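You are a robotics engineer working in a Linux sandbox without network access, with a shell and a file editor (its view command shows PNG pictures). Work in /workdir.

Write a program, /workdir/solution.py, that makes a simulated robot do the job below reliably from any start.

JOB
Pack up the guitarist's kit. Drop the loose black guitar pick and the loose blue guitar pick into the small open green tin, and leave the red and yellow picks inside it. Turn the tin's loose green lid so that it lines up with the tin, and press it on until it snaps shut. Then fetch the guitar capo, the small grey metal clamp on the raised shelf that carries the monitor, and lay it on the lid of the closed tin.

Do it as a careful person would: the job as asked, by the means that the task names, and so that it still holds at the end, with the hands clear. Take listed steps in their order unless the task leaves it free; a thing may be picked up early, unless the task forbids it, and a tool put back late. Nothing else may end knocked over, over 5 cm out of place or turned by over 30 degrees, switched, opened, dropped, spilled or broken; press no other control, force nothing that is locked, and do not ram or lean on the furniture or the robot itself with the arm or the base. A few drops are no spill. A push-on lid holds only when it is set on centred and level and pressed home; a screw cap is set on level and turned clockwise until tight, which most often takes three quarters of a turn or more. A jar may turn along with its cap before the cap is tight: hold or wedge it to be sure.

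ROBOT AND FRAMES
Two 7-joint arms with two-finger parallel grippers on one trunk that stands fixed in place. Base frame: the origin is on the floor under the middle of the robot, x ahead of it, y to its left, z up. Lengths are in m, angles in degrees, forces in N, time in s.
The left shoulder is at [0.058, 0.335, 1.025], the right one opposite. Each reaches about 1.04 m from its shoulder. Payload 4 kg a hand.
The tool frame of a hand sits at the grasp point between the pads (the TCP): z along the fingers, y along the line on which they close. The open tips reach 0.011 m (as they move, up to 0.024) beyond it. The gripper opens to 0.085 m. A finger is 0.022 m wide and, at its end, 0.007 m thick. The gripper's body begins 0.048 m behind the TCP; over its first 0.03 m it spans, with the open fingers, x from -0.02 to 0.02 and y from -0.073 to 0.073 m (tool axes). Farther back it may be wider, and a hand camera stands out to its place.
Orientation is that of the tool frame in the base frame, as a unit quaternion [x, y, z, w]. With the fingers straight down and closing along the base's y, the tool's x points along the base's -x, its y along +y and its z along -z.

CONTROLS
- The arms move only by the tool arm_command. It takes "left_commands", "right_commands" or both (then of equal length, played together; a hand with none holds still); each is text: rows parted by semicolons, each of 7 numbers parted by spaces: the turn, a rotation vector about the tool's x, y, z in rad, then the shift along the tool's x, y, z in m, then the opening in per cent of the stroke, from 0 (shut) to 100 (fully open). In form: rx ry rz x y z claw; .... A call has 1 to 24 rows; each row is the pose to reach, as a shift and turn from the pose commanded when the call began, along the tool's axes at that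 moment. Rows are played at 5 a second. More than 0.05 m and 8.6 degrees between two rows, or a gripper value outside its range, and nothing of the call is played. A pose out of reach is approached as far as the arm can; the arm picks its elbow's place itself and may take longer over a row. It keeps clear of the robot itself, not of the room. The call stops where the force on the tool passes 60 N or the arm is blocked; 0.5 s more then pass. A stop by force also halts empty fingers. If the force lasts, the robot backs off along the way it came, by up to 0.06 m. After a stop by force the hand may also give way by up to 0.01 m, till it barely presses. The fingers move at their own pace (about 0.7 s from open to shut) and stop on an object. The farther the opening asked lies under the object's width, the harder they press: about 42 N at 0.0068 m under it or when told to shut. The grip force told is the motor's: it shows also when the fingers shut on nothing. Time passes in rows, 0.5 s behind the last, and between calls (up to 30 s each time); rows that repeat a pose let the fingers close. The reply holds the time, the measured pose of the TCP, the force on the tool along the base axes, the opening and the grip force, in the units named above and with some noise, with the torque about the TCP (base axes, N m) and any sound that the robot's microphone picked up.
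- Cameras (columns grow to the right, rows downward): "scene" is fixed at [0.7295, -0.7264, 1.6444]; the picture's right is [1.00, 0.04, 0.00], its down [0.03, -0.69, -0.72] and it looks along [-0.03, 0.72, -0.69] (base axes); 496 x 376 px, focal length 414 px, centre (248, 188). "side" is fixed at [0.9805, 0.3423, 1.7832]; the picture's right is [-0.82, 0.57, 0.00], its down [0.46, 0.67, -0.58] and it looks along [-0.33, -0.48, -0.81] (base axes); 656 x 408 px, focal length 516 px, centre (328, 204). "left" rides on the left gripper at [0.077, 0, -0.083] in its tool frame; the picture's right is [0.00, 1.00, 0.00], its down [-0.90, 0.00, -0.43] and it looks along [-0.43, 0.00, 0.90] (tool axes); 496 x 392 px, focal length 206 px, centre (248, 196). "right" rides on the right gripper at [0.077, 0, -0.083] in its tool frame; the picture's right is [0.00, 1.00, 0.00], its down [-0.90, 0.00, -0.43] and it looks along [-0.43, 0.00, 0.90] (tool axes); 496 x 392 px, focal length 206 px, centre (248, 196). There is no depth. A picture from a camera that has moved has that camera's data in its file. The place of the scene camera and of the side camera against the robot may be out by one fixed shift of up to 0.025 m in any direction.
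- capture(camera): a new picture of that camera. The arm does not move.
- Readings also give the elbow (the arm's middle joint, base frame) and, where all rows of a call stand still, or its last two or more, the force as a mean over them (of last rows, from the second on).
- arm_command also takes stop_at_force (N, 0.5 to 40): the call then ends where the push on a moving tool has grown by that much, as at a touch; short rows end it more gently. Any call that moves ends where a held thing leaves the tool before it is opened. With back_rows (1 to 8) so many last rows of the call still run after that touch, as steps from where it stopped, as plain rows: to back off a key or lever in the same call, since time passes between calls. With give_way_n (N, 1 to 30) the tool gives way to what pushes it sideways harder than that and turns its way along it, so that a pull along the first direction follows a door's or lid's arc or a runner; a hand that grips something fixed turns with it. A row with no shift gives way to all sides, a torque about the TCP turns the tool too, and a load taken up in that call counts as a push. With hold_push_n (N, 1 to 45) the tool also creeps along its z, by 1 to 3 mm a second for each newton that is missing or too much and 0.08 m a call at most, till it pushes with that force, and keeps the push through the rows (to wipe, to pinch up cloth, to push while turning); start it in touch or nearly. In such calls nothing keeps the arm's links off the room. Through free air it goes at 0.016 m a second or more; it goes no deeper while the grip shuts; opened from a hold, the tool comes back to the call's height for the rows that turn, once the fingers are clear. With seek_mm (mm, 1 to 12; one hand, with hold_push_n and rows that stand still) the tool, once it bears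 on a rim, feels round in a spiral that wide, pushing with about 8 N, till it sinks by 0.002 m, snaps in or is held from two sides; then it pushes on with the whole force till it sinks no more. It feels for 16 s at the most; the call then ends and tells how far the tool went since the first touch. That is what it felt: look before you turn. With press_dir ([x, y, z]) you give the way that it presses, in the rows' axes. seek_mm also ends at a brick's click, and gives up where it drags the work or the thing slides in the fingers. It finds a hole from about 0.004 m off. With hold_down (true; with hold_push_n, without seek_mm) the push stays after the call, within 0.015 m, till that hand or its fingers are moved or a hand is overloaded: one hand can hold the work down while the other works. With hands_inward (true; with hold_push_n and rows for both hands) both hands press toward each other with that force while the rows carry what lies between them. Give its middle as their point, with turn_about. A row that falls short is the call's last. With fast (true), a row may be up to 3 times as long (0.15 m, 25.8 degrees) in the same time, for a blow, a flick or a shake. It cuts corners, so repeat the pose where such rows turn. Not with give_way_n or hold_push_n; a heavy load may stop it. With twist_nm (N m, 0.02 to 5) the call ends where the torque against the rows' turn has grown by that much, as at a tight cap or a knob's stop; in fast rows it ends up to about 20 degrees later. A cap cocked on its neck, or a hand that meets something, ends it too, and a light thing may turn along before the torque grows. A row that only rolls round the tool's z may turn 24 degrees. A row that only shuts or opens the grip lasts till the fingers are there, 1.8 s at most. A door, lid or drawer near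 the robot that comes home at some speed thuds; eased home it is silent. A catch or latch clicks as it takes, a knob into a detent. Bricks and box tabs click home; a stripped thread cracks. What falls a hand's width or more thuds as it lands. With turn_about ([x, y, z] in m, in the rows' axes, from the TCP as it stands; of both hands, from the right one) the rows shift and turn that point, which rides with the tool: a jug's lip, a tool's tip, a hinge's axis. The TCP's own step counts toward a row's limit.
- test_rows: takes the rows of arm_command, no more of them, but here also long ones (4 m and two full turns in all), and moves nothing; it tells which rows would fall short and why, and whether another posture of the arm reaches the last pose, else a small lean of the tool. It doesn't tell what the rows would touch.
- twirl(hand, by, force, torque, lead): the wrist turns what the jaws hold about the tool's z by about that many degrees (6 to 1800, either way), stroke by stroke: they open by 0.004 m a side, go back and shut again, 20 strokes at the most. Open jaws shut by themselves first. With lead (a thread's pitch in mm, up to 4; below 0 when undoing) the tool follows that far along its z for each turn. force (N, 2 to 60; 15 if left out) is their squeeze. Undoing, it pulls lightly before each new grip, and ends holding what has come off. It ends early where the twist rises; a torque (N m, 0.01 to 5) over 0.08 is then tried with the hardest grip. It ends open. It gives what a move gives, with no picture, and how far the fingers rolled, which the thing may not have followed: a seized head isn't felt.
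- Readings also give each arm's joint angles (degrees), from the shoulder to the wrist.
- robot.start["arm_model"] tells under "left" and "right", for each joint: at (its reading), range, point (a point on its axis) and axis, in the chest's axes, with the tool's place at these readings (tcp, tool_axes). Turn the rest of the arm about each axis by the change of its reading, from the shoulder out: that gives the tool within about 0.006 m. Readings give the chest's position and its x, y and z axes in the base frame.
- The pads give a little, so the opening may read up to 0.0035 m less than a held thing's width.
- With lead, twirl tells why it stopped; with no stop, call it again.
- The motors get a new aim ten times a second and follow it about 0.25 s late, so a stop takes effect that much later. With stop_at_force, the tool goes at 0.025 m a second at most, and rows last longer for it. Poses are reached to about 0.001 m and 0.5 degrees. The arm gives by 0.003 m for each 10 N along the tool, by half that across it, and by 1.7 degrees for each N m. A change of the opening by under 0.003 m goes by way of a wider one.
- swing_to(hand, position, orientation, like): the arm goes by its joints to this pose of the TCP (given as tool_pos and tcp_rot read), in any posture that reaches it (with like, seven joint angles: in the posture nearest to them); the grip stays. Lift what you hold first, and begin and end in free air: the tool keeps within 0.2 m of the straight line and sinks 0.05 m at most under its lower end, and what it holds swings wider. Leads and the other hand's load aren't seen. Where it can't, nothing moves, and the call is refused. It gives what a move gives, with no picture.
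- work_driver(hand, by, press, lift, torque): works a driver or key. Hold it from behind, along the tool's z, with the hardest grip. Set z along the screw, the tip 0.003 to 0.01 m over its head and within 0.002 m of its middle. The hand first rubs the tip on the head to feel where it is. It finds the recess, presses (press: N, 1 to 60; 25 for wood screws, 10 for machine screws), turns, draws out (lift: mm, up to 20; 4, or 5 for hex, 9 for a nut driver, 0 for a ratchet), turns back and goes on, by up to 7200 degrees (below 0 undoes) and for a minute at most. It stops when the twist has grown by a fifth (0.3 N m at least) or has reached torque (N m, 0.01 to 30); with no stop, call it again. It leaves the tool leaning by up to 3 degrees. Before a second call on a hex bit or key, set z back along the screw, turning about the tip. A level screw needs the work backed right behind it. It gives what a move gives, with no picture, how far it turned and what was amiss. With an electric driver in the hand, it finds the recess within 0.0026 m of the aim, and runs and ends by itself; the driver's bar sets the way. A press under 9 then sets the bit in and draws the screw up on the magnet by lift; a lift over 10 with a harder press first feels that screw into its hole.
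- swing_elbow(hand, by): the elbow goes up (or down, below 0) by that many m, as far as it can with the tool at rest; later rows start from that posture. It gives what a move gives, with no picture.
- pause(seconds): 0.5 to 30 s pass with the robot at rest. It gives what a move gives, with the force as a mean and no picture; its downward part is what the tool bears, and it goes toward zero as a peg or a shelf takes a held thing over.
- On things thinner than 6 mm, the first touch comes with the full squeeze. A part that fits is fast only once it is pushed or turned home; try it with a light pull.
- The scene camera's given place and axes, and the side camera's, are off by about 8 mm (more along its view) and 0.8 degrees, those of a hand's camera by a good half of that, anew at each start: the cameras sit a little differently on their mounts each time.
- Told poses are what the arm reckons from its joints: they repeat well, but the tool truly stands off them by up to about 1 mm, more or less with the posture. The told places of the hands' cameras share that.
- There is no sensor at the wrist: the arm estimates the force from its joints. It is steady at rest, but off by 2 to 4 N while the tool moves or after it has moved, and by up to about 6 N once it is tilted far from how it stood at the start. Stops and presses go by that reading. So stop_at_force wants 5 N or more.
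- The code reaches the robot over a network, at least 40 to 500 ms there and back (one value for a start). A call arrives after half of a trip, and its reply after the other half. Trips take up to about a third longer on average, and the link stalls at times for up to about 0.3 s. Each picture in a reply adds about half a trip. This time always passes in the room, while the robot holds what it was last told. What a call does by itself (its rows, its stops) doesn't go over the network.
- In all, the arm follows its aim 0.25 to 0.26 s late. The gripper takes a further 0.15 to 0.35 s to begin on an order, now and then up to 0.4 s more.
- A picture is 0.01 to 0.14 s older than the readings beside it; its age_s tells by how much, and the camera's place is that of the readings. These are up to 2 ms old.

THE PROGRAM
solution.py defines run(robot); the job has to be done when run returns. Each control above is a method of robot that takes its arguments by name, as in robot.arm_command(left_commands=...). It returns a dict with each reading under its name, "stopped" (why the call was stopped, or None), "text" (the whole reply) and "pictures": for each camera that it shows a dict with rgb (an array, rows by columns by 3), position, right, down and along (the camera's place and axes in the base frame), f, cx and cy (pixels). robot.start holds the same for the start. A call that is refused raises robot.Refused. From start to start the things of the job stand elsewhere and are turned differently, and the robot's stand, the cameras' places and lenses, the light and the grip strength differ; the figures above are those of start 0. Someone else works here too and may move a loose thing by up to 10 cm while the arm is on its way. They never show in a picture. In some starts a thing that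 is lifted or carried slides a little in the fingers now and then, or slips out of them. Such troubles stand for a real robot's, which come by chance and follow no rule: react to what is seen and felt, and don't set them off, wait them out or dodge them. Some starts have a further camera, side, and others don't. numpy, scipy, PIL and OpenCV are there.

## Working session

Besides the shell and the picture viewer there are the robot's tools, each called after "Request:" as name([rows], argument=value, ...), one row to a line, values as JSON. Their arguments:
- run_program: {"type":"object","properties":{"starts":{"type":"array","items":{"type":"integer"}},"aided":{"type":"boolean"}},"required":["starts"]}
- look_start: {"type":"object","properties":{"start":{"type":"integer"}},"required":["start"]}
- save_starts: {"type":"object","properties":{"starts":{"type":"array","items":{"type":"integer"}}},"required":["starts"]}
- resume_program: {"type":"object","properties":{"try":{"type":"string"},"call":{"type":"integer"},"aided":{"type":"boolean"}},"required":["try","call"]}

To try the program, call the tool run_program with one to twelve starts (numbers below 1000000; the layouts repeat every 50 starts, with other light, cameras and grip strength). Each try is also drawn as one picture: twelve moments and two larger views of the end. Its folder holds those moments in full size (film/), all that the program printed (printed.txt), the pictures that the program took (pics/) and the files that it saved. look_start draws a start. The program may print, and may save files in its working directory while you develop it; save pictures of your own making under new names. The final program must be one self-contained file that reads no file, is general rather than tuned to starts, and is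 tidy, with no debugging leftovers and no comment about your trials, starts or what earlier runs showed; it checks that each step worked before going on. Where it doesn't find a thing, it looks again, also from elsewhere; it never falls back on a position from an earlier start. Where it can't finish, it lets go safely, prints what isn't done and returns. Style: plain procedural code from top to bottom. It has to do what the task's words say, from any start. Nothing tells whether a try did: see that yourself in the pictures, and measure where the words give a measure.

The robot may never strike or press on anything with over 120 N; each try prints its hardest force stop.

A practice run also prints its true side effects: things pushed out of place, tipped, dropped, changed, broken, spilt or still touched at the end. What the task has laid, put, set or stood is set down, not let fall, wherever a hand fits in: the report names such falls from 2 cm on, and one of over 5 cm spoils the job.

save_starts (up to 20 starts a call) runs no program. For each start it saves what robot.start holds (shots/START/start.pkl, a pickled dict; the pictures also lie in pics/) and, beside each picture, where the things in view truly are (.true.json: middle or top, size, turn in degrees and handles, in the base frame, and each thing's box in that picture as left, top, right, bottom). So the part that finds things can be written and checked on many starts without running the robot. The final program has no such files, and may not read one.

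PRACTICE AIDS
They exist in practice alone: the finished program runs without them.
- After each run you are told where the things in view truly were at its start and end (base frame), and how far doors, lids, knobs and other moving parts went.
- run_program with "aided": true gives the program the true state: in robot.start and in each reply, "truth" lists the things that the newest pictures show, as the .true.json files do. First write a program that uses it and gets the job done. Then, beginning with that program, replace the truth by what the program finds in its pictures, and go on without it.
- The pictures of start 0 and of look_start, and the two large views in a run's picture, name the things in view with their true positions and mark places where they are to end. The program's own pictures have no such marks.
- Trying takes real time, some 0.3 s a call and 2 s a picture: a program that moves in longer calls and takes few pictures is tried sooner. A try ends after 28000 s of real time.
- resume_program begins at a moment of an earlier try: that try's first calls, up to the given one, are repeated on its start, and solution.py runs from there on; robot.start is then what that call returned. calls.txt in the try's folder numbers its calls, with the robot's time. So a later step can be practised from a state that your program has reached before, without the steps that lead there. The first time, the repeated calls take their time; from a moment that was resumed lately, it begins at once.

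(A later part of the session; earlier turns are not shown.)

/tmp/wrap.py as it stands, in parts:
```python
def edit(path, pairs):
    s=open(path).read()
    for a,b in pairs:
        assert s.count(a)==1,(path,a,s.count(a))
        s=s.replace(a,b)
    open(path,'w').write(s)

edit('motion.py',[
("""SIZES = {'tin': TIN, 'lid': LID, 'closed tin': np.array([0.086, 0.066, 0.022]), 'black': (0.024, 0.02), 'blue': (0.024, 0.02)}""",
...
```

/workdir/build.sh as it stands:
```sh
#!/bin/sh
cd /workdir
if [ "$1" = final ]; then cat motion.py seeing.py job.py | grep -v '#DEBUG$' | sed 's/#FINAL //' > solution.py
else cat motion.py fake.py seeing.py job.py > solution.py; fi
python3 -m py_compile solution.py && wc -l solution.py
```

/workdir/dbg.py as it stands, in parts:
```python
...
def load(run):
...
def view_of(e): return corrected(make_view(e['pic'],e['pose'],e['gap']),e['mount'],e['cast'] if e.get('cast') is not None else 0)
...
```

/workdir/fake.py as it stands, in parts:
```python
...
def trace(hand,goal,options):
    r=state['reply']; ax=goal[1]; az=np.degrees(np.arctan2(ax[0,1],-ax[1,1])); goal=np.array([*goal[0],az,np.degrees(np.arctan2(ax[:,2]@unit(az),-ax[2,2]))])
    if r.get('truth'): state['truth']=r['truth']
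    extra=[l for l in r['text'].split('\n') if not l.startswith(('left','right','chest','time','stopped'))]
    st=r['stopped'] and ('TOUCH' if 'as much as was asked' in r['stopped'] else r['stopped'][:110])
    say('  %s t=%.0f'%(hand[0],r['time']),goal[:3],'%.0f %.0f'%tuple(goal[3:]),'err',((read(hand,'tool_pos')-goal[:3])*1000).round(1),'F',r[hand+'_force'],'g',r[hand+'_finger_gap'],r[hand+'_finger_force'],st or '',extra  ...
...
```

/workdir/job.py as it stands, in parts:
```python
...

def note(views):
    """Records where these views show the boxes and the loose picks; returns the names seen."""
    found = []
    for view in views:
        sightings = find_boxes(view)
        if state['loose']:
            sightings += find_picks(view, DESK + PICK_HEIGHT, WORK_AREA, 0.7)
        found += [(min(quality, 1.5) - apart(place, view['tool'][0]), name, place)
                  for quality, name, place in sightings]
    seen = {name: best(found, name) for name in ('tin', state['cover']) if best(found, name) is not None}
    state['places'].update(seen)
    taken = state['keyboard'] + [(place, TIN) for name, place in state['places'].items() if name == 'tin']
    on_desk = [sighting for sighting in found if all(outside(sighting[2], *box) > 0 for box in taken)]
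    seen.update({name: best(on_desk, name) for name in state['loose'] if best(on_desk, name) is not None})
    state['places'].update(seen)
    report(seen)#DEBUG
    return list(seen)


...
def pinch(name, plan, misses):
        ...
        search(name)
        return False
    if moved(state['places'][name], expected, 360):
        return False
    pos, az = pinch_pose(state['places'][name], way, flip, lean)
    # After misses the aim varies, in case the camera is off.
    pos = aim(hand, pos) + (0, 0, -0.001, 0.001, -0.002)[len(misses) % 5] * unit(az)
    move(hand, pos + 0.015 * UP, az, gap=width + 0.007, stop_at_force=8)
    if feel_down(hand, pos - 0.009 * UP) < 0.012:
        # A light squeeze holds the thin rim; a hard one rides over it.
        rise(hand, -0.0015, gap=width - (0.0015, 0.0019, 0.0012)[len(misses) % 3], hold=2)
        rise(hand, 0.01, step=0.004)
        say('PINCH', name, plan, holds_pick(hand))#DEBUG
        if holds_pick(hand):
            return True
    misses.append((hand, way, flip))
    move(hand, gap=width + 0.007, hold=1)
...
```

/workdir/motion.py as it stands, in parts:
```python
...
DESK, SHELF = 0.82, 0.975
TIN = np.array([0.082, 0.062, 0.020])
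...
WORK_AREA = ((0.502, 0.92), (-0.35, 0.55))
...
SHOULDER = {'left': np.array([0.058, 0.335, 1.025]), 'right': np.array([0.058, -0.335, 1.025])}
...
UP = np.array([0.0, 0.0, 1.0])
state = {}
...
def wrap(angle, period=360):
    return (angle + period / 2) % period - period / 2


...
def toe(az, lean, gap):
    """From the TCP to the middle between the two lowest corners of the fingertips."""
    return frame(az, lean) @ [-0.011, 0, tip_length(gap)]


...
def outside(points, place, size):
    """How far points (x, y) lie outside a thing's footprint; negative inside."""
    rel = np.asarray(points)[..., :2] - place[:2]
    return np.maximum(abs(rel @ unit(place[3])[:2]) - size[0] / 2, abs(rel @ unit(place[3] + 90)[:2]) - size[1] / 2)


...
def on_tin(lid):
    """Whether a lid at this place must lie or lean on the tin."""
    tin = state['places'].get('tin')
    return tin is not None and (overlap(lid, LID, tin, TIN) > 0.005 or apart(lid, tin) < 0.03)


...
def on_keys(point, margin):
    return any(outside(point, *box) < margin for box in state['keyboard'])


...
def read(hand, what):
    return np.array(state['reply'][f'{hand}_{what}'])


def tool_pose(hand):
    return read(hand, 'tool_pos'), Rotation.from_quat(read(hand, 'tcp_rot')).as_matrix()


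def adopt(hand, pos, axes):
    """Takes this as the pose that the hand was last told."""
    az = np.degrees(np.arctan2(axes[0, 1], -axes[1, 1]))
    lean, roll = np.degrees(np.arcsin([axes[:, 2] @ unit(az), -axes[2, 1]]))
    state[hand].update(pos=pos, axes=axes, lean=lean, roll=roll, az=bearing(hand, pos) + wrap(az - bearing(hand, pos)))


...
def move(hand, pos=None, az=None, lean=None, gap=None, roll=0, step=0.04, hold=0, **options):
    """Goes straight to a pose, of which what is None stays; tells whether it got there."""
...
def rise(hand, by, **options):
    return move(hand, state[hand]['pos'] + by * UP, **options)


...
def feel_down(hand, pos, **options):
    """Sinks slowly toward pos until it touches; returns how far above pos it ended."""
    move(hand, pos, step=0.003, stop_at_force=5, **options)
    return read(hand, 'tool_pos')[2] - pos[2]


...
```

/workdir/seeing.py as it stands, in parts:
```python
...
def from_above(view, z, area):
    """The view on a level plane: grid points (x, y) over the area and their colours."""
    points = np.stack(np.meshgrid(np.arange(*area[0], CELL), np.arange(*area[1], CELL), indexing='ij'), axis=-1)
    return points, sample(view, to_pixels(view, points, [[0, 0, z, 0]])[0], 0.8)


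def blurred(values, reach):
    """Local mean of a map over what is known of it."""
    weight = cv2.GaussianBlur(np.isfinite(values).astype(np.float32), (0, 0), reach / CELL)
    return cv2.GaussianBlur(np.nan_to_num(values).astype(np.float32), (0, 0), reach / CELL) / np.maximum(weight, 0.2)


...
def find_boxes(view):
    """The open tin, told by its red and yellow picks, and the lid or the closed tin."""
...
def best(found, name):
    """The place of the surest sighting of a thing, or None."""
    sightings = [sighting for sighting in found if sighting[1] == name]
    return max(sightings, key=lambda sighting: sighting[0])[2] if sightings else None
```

View /workdir/v/a.png

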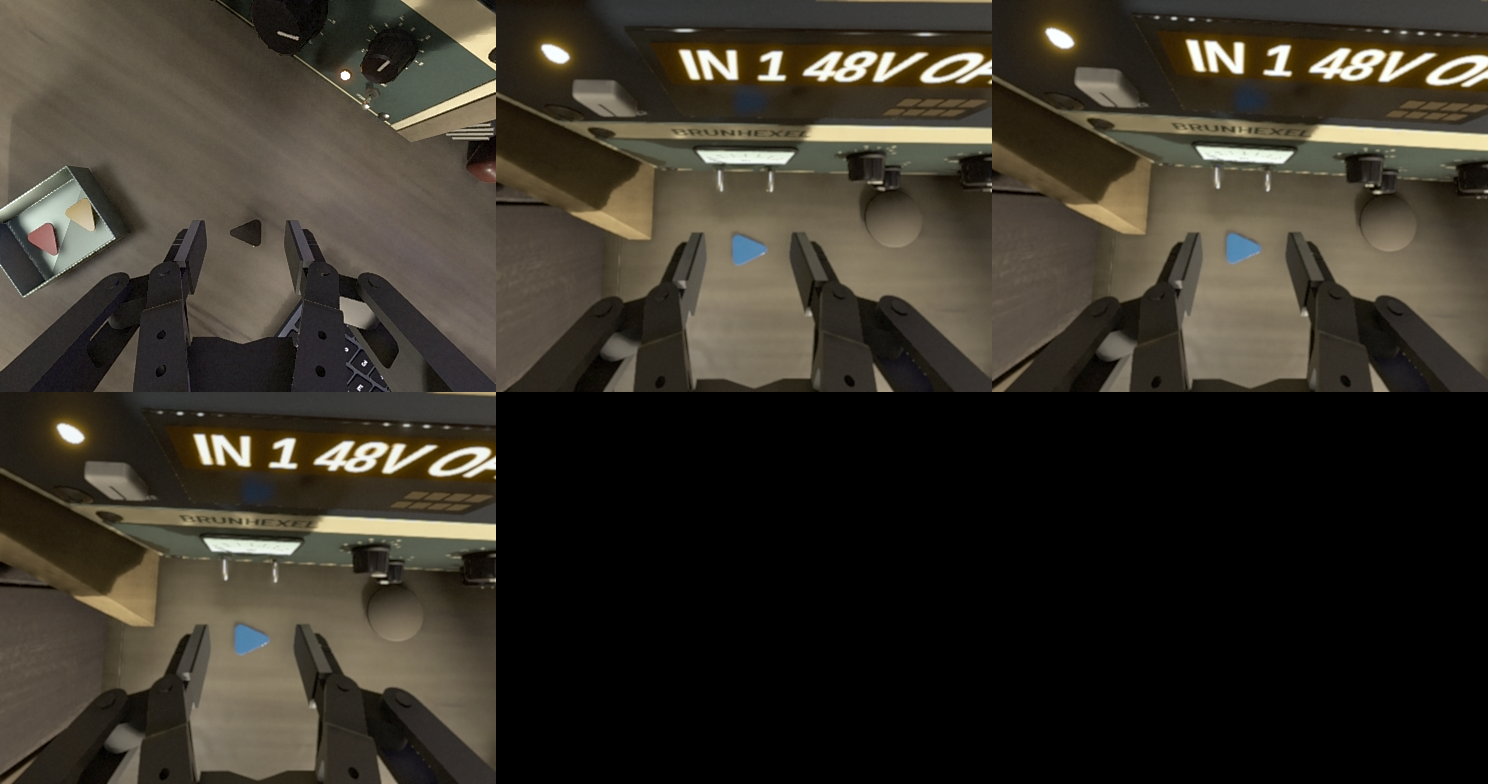

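```bash
cd /workdir && ls runs/072_start121/film runs/072_start121/pics | head -40; cat runs/072_start121/calls.txt | sed -n 18,50p | cut -c1-150; grep -l . runs/*_start21/trace.txt runs/*_start71/trace.txt runs/*_start171/trace.txt runs/*_start221/trace.txt 2>/dev/null; ./sm.py '*_start21'; ./sm.py '*_start71'
```

```text
runs/072_start121/film:
00_0s.png
01_18s.png
02_55s.png
03_74s.png
04_95s.png
05_114s.png
06_147s.png
07_176s.png
08_210s.png
09_247s.png
10_290s.png
11_326s.png

runs/072_start121/pics:
000_left.json
000_left.png
000_right.json
000_right.png
000_scene.json
000_scene.png
000_side.json
000_side.png
007_left.json
007_left.png
009_left.json
009_left.png
012_left.json
012_left.png
016_right.json
016_right.png
018_right.json
018_right.png
020_right.json
020_right.png
024_right.json
024_right.png
040_right.json
040_right.png
047_left.json
18 49.0 s arm_command
19 49.5 s capture
20 52.3 s arm_command
21 54.9 s arm_command
22 56.4 s arm_command
23 57.9 s arm_command
24 59.3 s arm_command
25 61.3 s arm_command
26 62.8 s arm_command
27 64.3 s arm_command
28 65.4 s arm_command
29 67.3 s arm_command
30 68.4 s arm_command
31 70.0 s arm_command
32 70.3 s capture
33 73.5 s arm_command
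34 78.0 s arm_command
35 81.6 s arm_command
36 83.7 s arm_command
37 84.0 s capture
38 86.1 s arm_command
39 88.4 s arm_command
40 89.8 s arm_command
41 91.9 s arm_command
42 92.3 s capture
43 95.2 s arm_command
44 97.4 s arm_command
45 98.7 s arm_command
46 100.6 s arm_command
47 101.1 s capture
48 103.2 s arm_command
49 105.6 s arm_command
50 106.9 s arm_command
runs/016_start71/trace.txt
016_start71 t=156 looks 21 pbla+ pblu+ L s snap- | 
```

```bash
cd /workdir && grep -n -B6 -A3 'PINCH blue' runs/016_start71/trace.txt | cut -c1-220 | head -30; python3 - <<'E'
import glob,re,numpy as np
rows=[]
for f in sorted(glob.glob('runs/0[2-7]*_start*/trace.txt')):
    L=open(f).read().split('\n'); on=False
    for l in L:
        if l.startswith('LOOK'): on=l.endswith('pinch')
        m=re.match(r"  (\w) t=\S+ \[(.*?)\] (\S+) (\S+) err \[(.*?)\].*TOUCH.*'stop_at_force': 5",l)
        if on and m:
            p=np.array(m[2].split(),float); e=np.array(m[5].split(),float); rows.append((f,p,float(m[3]),float(m[4]),e)); on=False
e=np.array([r[4][2] for r in rows]); print(len(e),np.percentile(e,[0,1,10,50,90,99,100]))
for r in rows:
    if (r[4][2]>10.3 or r[1][0]>0.86) and '072_start121' not in r[0]: print(r[0][5:-10],r[1],r[2],r[3],r[4])
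E
```

```text
32-  l t=64 [0.8859 0.3299 0.8754] 3 29 err [-0.2  1.8 -0.8] F [-0.2, 0.5, -0.4] g 0.0504 0.1 q [ 1 62  0 42  2 47 -5]   
33-LOOK 7 left pick hover blue
34-  l t=66 [0.8859 0.3299 0.8604] 3 29 err [-0.3  1.9 -2.2] F [0.4, 0.0, -0.3] g 0.0324 0.0 q [ 1 63  0 43  2 45 -5]   {'stop_at_force': 8}
35-  l t=68 [0.8859 0.3299 0.8404] 3 29 err [-0.5  1.8  6.1] F [0.0, 0.0, 0.6] g 0.0324 0.1 q [ 1 64  0 44  2 44 -5] TOUCH  {'stop_at_force': 5}
36-  l t=70 [0.8854 0.3317 0.845 ] 3 29 err [0.5 0.  2. ] F [0.6, -0.4, 3.1] g 0.0252 4.3 q [ 1 63  0 44  2 43 -5]   
37-  l t=71 [0.8854 0.3317 0.855 ] 3 29 err [-0.1 -0.1 -0.8] F [0.0, -0.3, -0.7] g 0.0248 3.2 q [ 1 63  0 44  2 44 -5]   
38:PINCH blue ('left', 0, 90, 29) True
39-  l t=73 [0.8854 0.3317 0.877 ] 3 29 err [-0.3 -0.1 -0.1] F [0.5, 0.4, 0.0] g 0.0248 3.9 q [ 1 62  0 42  2 47 -5]   
40-  l t=76 [0.7322 0.0787 0.8782] -21 29 err [0.3 0.1 0.4] F [0.6, 1.1, -0.3] g 0.0248 3.4 q [18 46 -4 76  6 28 -4]   
41-LOOK 8 left tin hover
400 [ 3.9    4.298  5.6    9.2   10.5   12.601 21.9  ]
021_start63 [0.8135 0.0627 0.8388] -15.0 49.0 [-0.3 -2.  17.3]
021_start63 [0.8134 0.0615 0.8388] -16.0 49.0 [-0.9 -0.4 16. ]
024_start76 [0.8673 0.0243 0.8356] -33.0 42.0 [-0.1 -0.4  9.2]
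024_start76 [0.8699 0.0278 0.8356] -33.0 42.0 [ 0.3 -0.2  9.2]
049_start102 [ 0.7573 -0.0563  0.837 ] -20.0 23.0 [ 0.  -0.  10.4]
049_start106 [ 0.649  -0.0121  0.8364] 10.0 17.0 [-0.3  1.  10.5]
049_start106 [ 0.6492 -0.0111  0.8364] 10.0 17.0 [ 0.6  0.4 10.5]
056_start126 [0.8678 0.0249 0.8356] -33.0 42.0 [-0.2  0.   9.4]
056_start126 [0.8653 0.0166 0.8363] -33.0 35.0 [-0.2 -0.1  9.5]
056_start126 [0.8683 0.0176 0.8363] -38.0 35.0 [0.5 0.1 9.3]
064_start113 [0.8129 0.0598 0.8348] -15.0 49.0 [ 1.4  0.3 21.9]
064_start89 [0.8636 0.1168 0.8366] -34.0 35.0 [-0.5 -2.4  9.2]
065_start160 [ 0.8146 -0.067   0.8366] 38.0 23.0 [-0.  -0.6 10.6]
065_start189 [0.8628 0.115  0.8366] -34.0 35.0 [0.2 0.3 9.2]
071_start188 [0.865  0.284  0.8363] -19.0 35.0 [-0.5 -1.8  9. ]
072_start124 [0.7976 0.1769 0.8368] 10.0 17.0 [-1.  -0.6 10.6]
072_start124 [0.7969 0.1765 0.8368] -35.0 17.0 [-0.1 -0.2 10.7]
072_start124 [0.7963 0.1774 0.8368] -36.0 17.0 [-0.4  0.7 10.6]
072_start124 [0.7985 0.1772 0.8368] 11.0 17.0 [-0.1 -0.2 10.5]
072_start124 [0.7948 0.1754 0.8368] 8.0 17.0 [ 0.4 -0.4 10.6]
072_start124 [0.7965 0.1758 0.8368] -35.0 17.0 [-0.3  0.1 10.6]
```

View /workdir/runs/072_start121/film/05_114s.png

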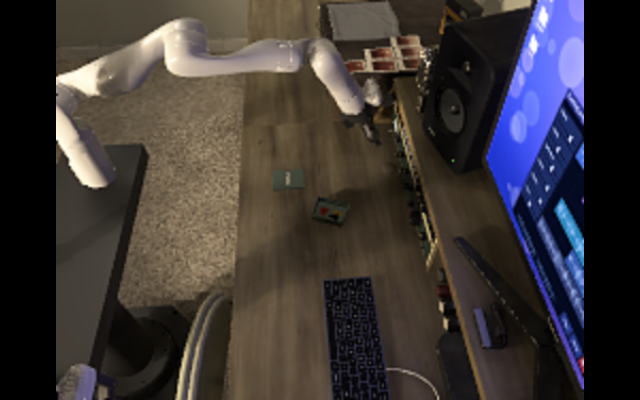

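```bash
cd /workdir && cat exp.sh; cat e22.py | head -30; cat > e23.py <<'E'
def run(robot):
    state.update(robot=robot, reply=robot.start, places={}, keyboard=[], loose=['black', 'blue'],
                 cover='lid', lid_handled=False, snapped=False, turned=0, no_capo=[])
    for hand in SHOULDER:
        state[hand] = {'gap': 0.0324, 'parked': hand=='right'}
        adopt(hand, *tool_pose(hand))
    h='left'
    for x,y,az,lean in ((0.887,0.328,3,29),(0.877,0.328,3,29),(0.867,0.328,3,29),(0.85,0.328,3,29),(0.80,0.328,3,29),(0.887,0.328,3,35),(0.887,0.328,3,42),(0.887,0.328,3,49),(0.887,0.31,3,29)):
        z=DESK-toe(az,lean,0.0324)[2]
        rise(h,0.02)
        move(h,np.array([x,y,z+0.015]),az,lean,stop_at_force=8)
        a=feel_down(h,np.array([x,y,z-0.009]))
        print(x,y,az,lean,round(a*1000,1),read(h,'force'),read(h,'wrist_torque'))
E
./exp.sh e23.py
```

```text
#!/bin/sh
cd /workdir; cat motion.py fake.py seeing.py job.py $1 > solution.py; python3 -m py_compile solution.py

def run(robot):
    state.update(robot=robot, reply=robot.start, places={}, keyboard=[], loose=[], cover='lid', lid_handled=False, snapped=False, turned=0, no_capo=[])
    for hand in SHOULDER:
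        state[hand] = {'gap': FULL_GAP, 'parked': False}
        adopt(hand, *tool_pose(hand))
    rng=np.random.default_rng(int(robot.start['time']*10)+SEED); count=[0]
    def bad(hand,lid,tin):
        arm=state[hand]; count[0]+=1
        d=rng.uniform(0.06,0.078); a=rng.choice([-1,1])*rng.uniform(60,100); az=facing(tin,arm['az']); off=-d*unit(az+a)
        carry(hand,arm['pos']+at_height(tin-lid,0)+off,az+0.4*a*d/0.1,None,holds_lid)
        say('DROP',count[0],round(d,3),round(a))
        move(hand,gap=FULL_GAP,hold=2); move(hand,gap=0.055,hold=2)
        return False
    globals()['seat_lid']=bad
    try:
        survey()
        for i in range(30):
            if count[0]>=7 or state['snapped'] or not (known('lid') and known('tin')): break
            plan=plan_lid(state['places']['tin']); say('LID',plan)
            if plan is None: break
            put_lid_on(*plan)
        print('drops',count[0],'rounds',i)
    finally: dump()
SEED=3
```

Request:
resume_program(try="072_start121", call=38)

```text
start 121: the program ran to its end; ended at 139 s after 27 calls; force stops 0; side effects: pick is still touched; picture: runs/073_start121/film.png
truly, at the start (base frame, m): guitar pick middle [0.813, -0.043, 0.821], turned -146.0 degrees; pick tin middle [0.734, 0.078, 0.83], turned -112.0 degrees; guitar pick middle [0.888, 0.33, 0.821], turned 3.0 degrees; guitar capo middle [0.988, -0.308, 0.987], turned -93.0 degrees; tin lid middle [0.63, 0.2, 0.824], turned -90.0 degrees
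truly, at the end (base frame, m): guitar pick middle [0.742, 0.065, 0.826], turned 73.0 degrees; pick tin middle [0.734, 0.078, 0.83], turned -112.0 degrees; guitar pick middle [0.888, 0.33, 0.821], turned 3.0 degrees; guitar capo middle [0.988, -0.308, 0.987], turned -93.0 degrees; tin lid middle [0.63, 0.2, 0.824], turned -90.0 degrees; input load knob middle [0.939, 0.275, 0.876], turned to 190.0 degrees (shut 0.0, open 270.0); low cut knob middle [0.939, 0.246, 0.847], turned to 68.0 degrees (shut 0.0, open 270.0); round cover cap middle [0.913, 0.223, 0.821], turned -90.0 degrees; bass knob middle [0.939, 0.217, 0.876], turned to 135.0 degrees (shut 0.0, open 270.0); treble knob middle [0.939, 0.188, 0.847], turned to 175.0 degrees (shut 0.0, open 270.0); threshold knob middle [0.939, 0.159, 0.876], turned to 150.0 degrees (shut 0.0, open 270.0); ratio knob middle [0.939, 0.13, 0.847], turned to 170.0 degrees (shut 0.0, open 270.0); ribbed chrome microphone middle [0.986, 0.264, 1.019], turned -78.0 degrees; instant print middle [0.915, 0.47, 0.981], turned -92.0 degrees; instant print middle [0.825, 0.472, 0.981], turned -86.0 degrees; attack knob middle [0.939, 0.101, 0.876], turned to 175.0 degrees (shut 0.0, open 270.0)
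truly, parts that move: keypad zero key slides from 0 (shut) to 2 (open) mm: -0 at the start, -0 to -0 on the way, -0 at the end; second ctrl key slides from 0 (shut) to 2 (open) mm: -0 at the start, -0 to -0 on the way, -0 at the end; pop filter turns from 0 (shut) to -60 (open) degrees: -0 at the start, -0 to -0 on the way, -0 at the end; second fn key slides from 0 (shut) to 2 (open) mm: -0 at the start, -0 to -0 on the way, -0 at the end; keypad enter key slides from 0 (shut) to 2 (open) mm: -0 at the start, -0 to -0 on the way, -0 at the end; menu key slides from 0 (shut) to 2 (open) mm: -0 at the start, -0 to -0 on the way, -0 at the end; second shift key slides from 0 (shut) to 2 (open) mm: -0 at the start, -0 to -0 on the way, -0 at the end; second alt key slides from 0 (shut) to 2 (open) mm: -0 at the start, -0 to -0 on the way, -0 at the end
0.887 0.328 3 29 12.5 [2.9 0.8 2.5] [-0.17  0.46  0.13]
0.877 0.328 3 29 12.3 [2.1 2.7 1.9] [-0.37  0.37 -0.13]
0.867 0.328 3 29 12.4 [1.7 1.9 1.1] [-0.34  0.18  0.01]
0.85 0.328 3 29 12.4 [2.1 3.3 1.4] [-0.35  0.3  -0.18]
0.8 0.328 3 29 12.1 [3.4 1.3 0.9] [-0.12  0.46 -0.01]
0.887 0.328 3 35 12.7 [2.7 2.1 1.4] [-0.24  0.19  0.08]
0.887 0.328 3 42 12.4 [2.8 1.1 0.8] [-0.08  0.12  0.02]
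0.887 0.328 3 49 12.6 [1.3 1.2 0.5] [-0.14 -0.14  0.01]
0.887 0.31 3 29 13.8 [1.6 2.2 0.9] [-0.15  0.    0.06]
```

```bash
cd /workdir && ./build.sh && python3 - <<'E'
import glob,re,numpy as np,collections
rows=collections.defaultdict(list)
for f in sorted(glob.glob('runs/0*_start*/trace.txt')):
    if int(f[5:8]) not in (24,49,50,51,52,53,54,56,64,65,71,72): continue
    L=open(f).read().split('\n'); on=False
    for l in L:
        if l.startswith('LOOK'): on=l.endswith('pinch')
        m=re.match(r"  (\w) t=\S+ \[(.*?)\] (\S+) (\S+) err \[(.*?)\].*'stop_at_force': 5",l)
        if on and m:
            p=np.array(m[2].split(),float); e=np.array(m[5].split(),float); rows[(f[5:-10],m[1])].append((e[2],p[0])); on=False
v=sorted((np.median([a for a,_ in r]),k,len(r),round(float(np.median([b for _,b in r])),2)) for k,r in rows.items())
x=np.array([a[0] for a in v]); print(len(x),x.mean(),x.std(),np.percentile(x,[0,2,10,25,50,75,90,98,100]))
for a in v[:12]+v[-14:]: print(a)
E
grep -m3 -A1 'TOUCH' runs/072_start121/trace.txt | cut -c1-200
```

```text
1461 solution.py
136 9.19889705882353 0.5090528586822058 [ 7.95   8.4    8.625  8.9    9.2    9.4    9.7   10.43  12.45 ]
(np.float64(7.95), ('064_start84', 'r'), 2, 0.77)
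(np.float64(8.1), ('071_start153', 'l'), 1, 0.66)
(np.float64(8.4), ('049_start103', 'r'), 2, 0.76)
(np.float64(8.4), ('072_start133', 'r'), 2, 0.76)
(np.float64(8.5), ('056_start206', 'l'), 3, 0.75)
(np.float64(8.5), ('071_start170', 'l'), 5, 0.7)
(np.float64(8.5), ('071_start182', 'l'), 1, 0.55)
(np.float64(8.55), ('065_start125', 'l'), 2, 0.78)
(np.float64(8.6), ('049_start101', 'l'), 3, 0.63)
(np.float64(8.6), ('056_start210', 'r'), 3, 0.81)
(np.float64(8.6), ('065_start130', 'r'), 2, 0.74)
(np.float64(8.6), ('065_start85', 'r'), 1, 0.7)
(np.float64(9.7), ('071_start152', 'l'), 2, 0.64)
(np.float64(9.75), ('024_start74', 'r'), 2, 0.84)
(np.float64(9.75), ('065_start159', 'l'), 2, 0.63)
(np.float64(9.75), ('072_start120', 'l'), 2, 0.7)
(np.float64(9.8), ('072_start123', 'r'), 2, 0.68)
(np.float64(9.85), ('065_start189', 'r'), 2, 0.67)
(np.float64(9.850000000000001), ('065_start130', 'l'), 4, 0.74)
(np.float64(9.9), ('049_start102', 'l'), 5, 0.75)
(np.float64(9.9), ('071_start184', 'l'), 1, 0.81)
(np.float64(10.0), ('056_start206', 'r'), 1, 0.65)
(np.float64(10.399999999999999), ('065_start160', 'r'), 2, 0.79)
(np.float64(10.5), ('049_start106', 'r'), 2, 0.65)
(np.float64(10.6), ('072_start124', 'l'), 6, 0.8)
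(np.float64(12.45), ('072_start121', 'l'), 30, 0.89)
  r t=55 [ 0.814  -0.0425  0.8366] 35 23 err [0.2 0.1 9.2] F [0.8, -2.8, 0.6] g 0.0318 0.1 TOUCH  {'stop_at_force': 5} J [11, 68, -31, 36, 26, 57, 7]
  r t=56 [ 0.8142 -0.0424  0.8443] 35 23 err [0.  0.7 1.8] F [0.4, -2.9, 3.4] g 0.0252 2.6    J [11, 68, -31, 36, 26, 57, 7]
--
  l t=88 [0.8885 0.3273 0.8366] 3 29 err [-1.4  0.9 12.5] F [2.9, 2.4, 0.5] g 0.0326 0.2 TOUCH  {'stop_at_force': 5} J [11, 65, 31, 44, -34, 48, 10]
  l t=90 [0.8871 0.3282 0.8491] 3 29 err [0.  0.2 0. ] F [2.4, 1.9, -0.5] g 0.0326 0.0    J [10, 65, 31, 44, -34, 48, 10]
--
  l t=97 [0.8866 0.3282 0.8366] 3 29 err [-0.   0.2 12.4] F [1.7, 2.1, 2.5] g 0.0326 0.1 TOUCH  {'stop_at_force': 5} J [10, 65, 30, 44, -33, 48, 11]
  l t=99 [0.8866 0.3284 0.849 ] 3 29 err [0.2 0.2 0. ] F [1.8, 2.2, 2.1] g 0.0326 0.0    J [10, 65, 30, 44, -33, 48, 11]
```

```bash
cd /workdir && cat dbg.py | head -40; python3 - <<'E'
import glob,re,numpy as np
n=0
for f in sorted(glob.glob('runs/0*_start*/trace.txt')):
    if int(f[5:8]) not in (49,50,51,52,53,54,56,64,65,71): continue
    for l in open(f):
        if l.startswith('LOOK'): look=l.strip()
        m=re.match(r"   saw (lid|tin|closed tin) \[(.*?)\] off \[(.*?)\]",l)
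        if m:
            n+=1
            if np.hypot(*np.array(m[3].split(),float))>12: print(f[5:-10],look,l.strip())
print(n)
E
```

```text
exec(open('/workdir/solution.py').read().replace("open('trace.txt','w')","open('/dev/null','w')"))
from PIL import Image
import glob
state.update(cover='lid',places={},keyboard=[],loose=[],no_capo=[]); state['lid_handled']=False
def load(run):
    L=pickle.load(open(glob.glob('/workdir/runs/%s/log.pkl'%run.split('/')[-1])[0],'rb'))
    for hand in ('left','right'):
        S=[e for e in L if e['tag']=='survey' and e['hand']==hand][:3]
        M=[e['mount'] for e in L if e['hand']==hand and e.get('mount') is not None]
        if not S: continue
        own=[make_view(e['pic'],e['pose'],e['gap']) for e in S]
        m=M[0] if M else fit_mount(own); c=fit_cast([corrected(v,m,0) for v in own])
        for e in L:
            if e['hand']==hand: e['mount']=m; e['cast']=c
    return L
def view_of(e): return corrected(make_view(e['pic'],e['pose'],e['gap']),e['mount'],e['cast'] if e.get('cast') is not None else 0)
def tplace(e,name):
    return [np.array([*t['centre'][:2],t['foot_top_z'][1],t['yaw']-90]) for t in e['truth'] if t['name']==name]
def draw(e,v,items,k=2):
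    im=cv2.resize(e['pic']['rgb'],None,fx=k,fy=k,interpolation=cv2.INTER_CUBIC).copy()
    for outline,place,col in items:
        for a,b in to_pixels(v,outline,np.array(place)[None])[0]: cv2.line(im,tuple(((a+.5)*k).astype(int)),tuple(((b+.5)*k).astype(int)),col,1)
    return im
064_start85 LOOK 19 right lookouts saw tin [ 0.518  -0.0153  0.84   25.9375] off [-21.   33.7] z 0.0 turn 2.9 tilt 0
064_start85 LOOK 22 right lookouts saw tin [ 0.5179 -0.0154  0.84   26.25  ] off [-21.1  33.6] z 0.0 turn 3.2 tilt 0
064_start85 LOOK 24 right lookouts saw tin [ 0.5161 -0.0138  0.84   27.1875] off [-22.9  35.2] z 0.0 turn 4.2 tilt 0
064_start85 LOOK 37 right lookouts saw lid [ 0.735  -0.4203  0.841  -0.9375] off [ 340.  -455.3] z 834.0 turn 25.1 tilt 180
064_start85 LOOK 39 right lookouts saw lid [ 0.7346 -0.4211  0.841  -0.5625] off [ 339.6 -456.1] z 834.0 turn 25.4 tilt 180
064_start85 LOOK 40 right lookouts saw lid [ 0.7239 -0.43    0.841  89.625 ] off [ 328.9 -465. ] z 834.0 turn -64.4 tilt 180
064_start85 LOOK 42 right lookouts saw lid [ 0.7535 -0.419   0.841  -0.375 ] off [ 358.5 -454. ] z 834.0 turn 25.6 tilt 180
064_start85 LOOK 45 right lookouts saw lid [ 0.7698 -0.4215  0.828  -0.5625] off [ 374.8 -456.5] z 821.0 turn 25.4 tilt 180
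064_start85 LOOK 49 right lookouts saw lid [ 0.7443 -0.4214  0.828  -0.4688] off [ 349.3 -456.4] z 821.0 turn 25.5 tilt 180
064_start85 LOOK 52 right lookouts saw lid [ 0.7545 -0.4191  0.848  -0.5625] off [ 359.5 -454.1] z 841.0 turn 25.4 tilt 180
064_start85 LOOK 53 right inspect saw lid [ 0.7446 -0.4054  0.847  89.8125] off [ 349.6 -440.4] z 840.0 turn -64.2 tilt 180
064_start85 LOOK 55 right lookouts saw lid [ 0.7546 -0.419   0.848   2.25  ] off [ 359.6 -454. ] z 841.0 turn 28.2 tilt 180
064_start85 LOOK 58 right lookouts saw lid [ 0.7619 -0.4167  0.848  -0.375 ] off [ 366.9 -451.8] z 841.0 turn 25.6 tilt 180
064_start85 LOOK 59 right lookouts saw lid [ 0.7624 -0.4165  0.848   0.75  ] off [ 367.4 -451.5] z 841.0 turn 26.8 tilt 180
064_start85 LOOK 62 right lookouts saw lid [ 0.7523 -0.4172  0.848  -1.5   ] off [ 357.3 -452.2] z 841.0 turn 24.5 tilt 180
907
```

```bash
cd /workdir && python3 - <<'E'
exec(open('/workdir/dbg.py').read())
L=load('072_start121')
for i in (0,1,2,3,4,5,6,7):
    e=L[i]; v=view_of(e)
    points,colours=from_above(v,DESK+0.012,np.add(WORK_AREA,(-0.06,0.02)))
    viv=blurred(np.maximum(-colours[...,1],-colours[...,2]),0.003)
    m=(np.linalg.norm(points-[0.7355,0.078],axis=-1)<0.045)&np.isfinite(colours[...,1])
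    print(i,e['hand'],m.sum(),viv[m].max() if m.any() else None,[(n,p.round(3),round(q,2)) for q,n,p in find_boxes(v)])
E
```

```text
0 left 762 0.91626763 [('lid', array([ 0.632,  0.197,  0.828, -0.469]), np.float64(1.0))]
1 left 2832 0.9244857 [('lid', array([ 0.632,  0.199,  0.828, -0.469]), np.float64(1.0)), ('tin', array([  0.735,   0.075,   0.84 , -22.344]), np.float64(1.0))]
2 left 2832 1.3607368 [('tin', array([  0.734,   0.075,   0.84 , -22.031]), np.float64(0.97)), ('lid', array([0.631, 0.199, 0.828, 0.   ]), np.float64(0.84))]
3 right 901 1.2878195 [('lid', array([ 0.631,  0.199,  0.828, -0.156]), np.float64(1.0))]
4 right 2832 1.2615391 [('tin', array([  0.735,   0.078,   0.84 , -21.875]), np.float64(1.0)), ('lid', array([0.632, 0.199, 0.828, 0.   ]), np.float64(1.0))]
5 right 2832 1.3129989 [('tin', array([  0.736,   0.078,   0.84 , -22.344]), np.float64(0.92))]
6 right 2574 0.5466636 [('lid', array([  0.724,   0.088,   0.828, -21.719]), np.float64(0.76))]
7 right 2655 1.3010278 [('tin', array([  0.736,   0.078,   0.84 , -21.719]), np.float64(0.81))]
```

```bash
cd /workdir && python3 - <<'E'
exec(open('/tmp/wrap.py').read().split("edit('motion.py'")[0])
edit('job.py',[
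('''def note(views):
''','''def possible(name, place):
    """Whether a thing can lie here: a loose pick on the bare desk, the lid on the tin only after it was handled."""
    if name in state['loose']:
        in_tin = 'tin' in state['places'] and outside(place, state['places']['tin'], TIN) < 0
        return not (in_tin or on_keys(place, 0))
    return name != 'lid' or state['lid_handled'] or not on_tin(place)


def note(views):
'''),
('''    seen = {name: best(found, name) for name in ('tin', state['cover']) if best(found, name) is not None}
    state['places'].update(seen)
    taken = state['keyboard'] + [(place, TIN) for name, place in state['places'].items() if name == 'tin']
    on_desk = [sighting for sighting in found if all(outside(sighting[2], *box) > 0 for box in taken)]
    seen.update({name: best(on_desk, name) for name in state['loose'] if best(on_desk, name) is not None})
    state['places'].update(seen)
''','''    seen = {}
    for name in ('tin', state['cover'], *state['loose']):
        place = best([sighting for sighting in found if possible(*sighting[1:])], name)
        if place is not None:
            seen[name] = state['places'][name] = place
'''),
("if feel_down(hand, pos - 0.009 * UP) < 0.012:","if feel_down(hand, pos - 0.009 * UP) < 0.015:"),
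])
E
cat > e24.py <<'E'

_run=run
class Shifted:
    def __init__(s,robot,dz):
        s.r=robot; s.dz=dz; s.Refused=robot.Refused; s.start=s.fix(robot.start)
    def fix(s,reply):
        reply=dict(reply)
        for h in SHOULDER:
            reply[h+'_tool_pos']=(np.array(reply[h+'_tool_pos'])+s.dz*UP).tolist()
        reply['pictures']={k:dict(p,position=(np.array(p['position'])+s.dz*UP).tolist()) for k,p in (reply.get('pictures') or {}).items()}
        return reply
    def arm_command(s,**k): return s.fix(s.r.arm_command(**k))
    def capture(s,**k): return s.fix(s.r.capture(**k))
    def swing_to(s,**k): return s.fix(s.r.swing_to(**dict(k,position=(np.array(k['position'])-s.dz*UP).tolist())))
def run(robot):
    print('dz',DZ); _run(Shifted(robot,DZ))
DZ=0.0035
E
./exp.sh e24.py
```

```text
(no output)
```

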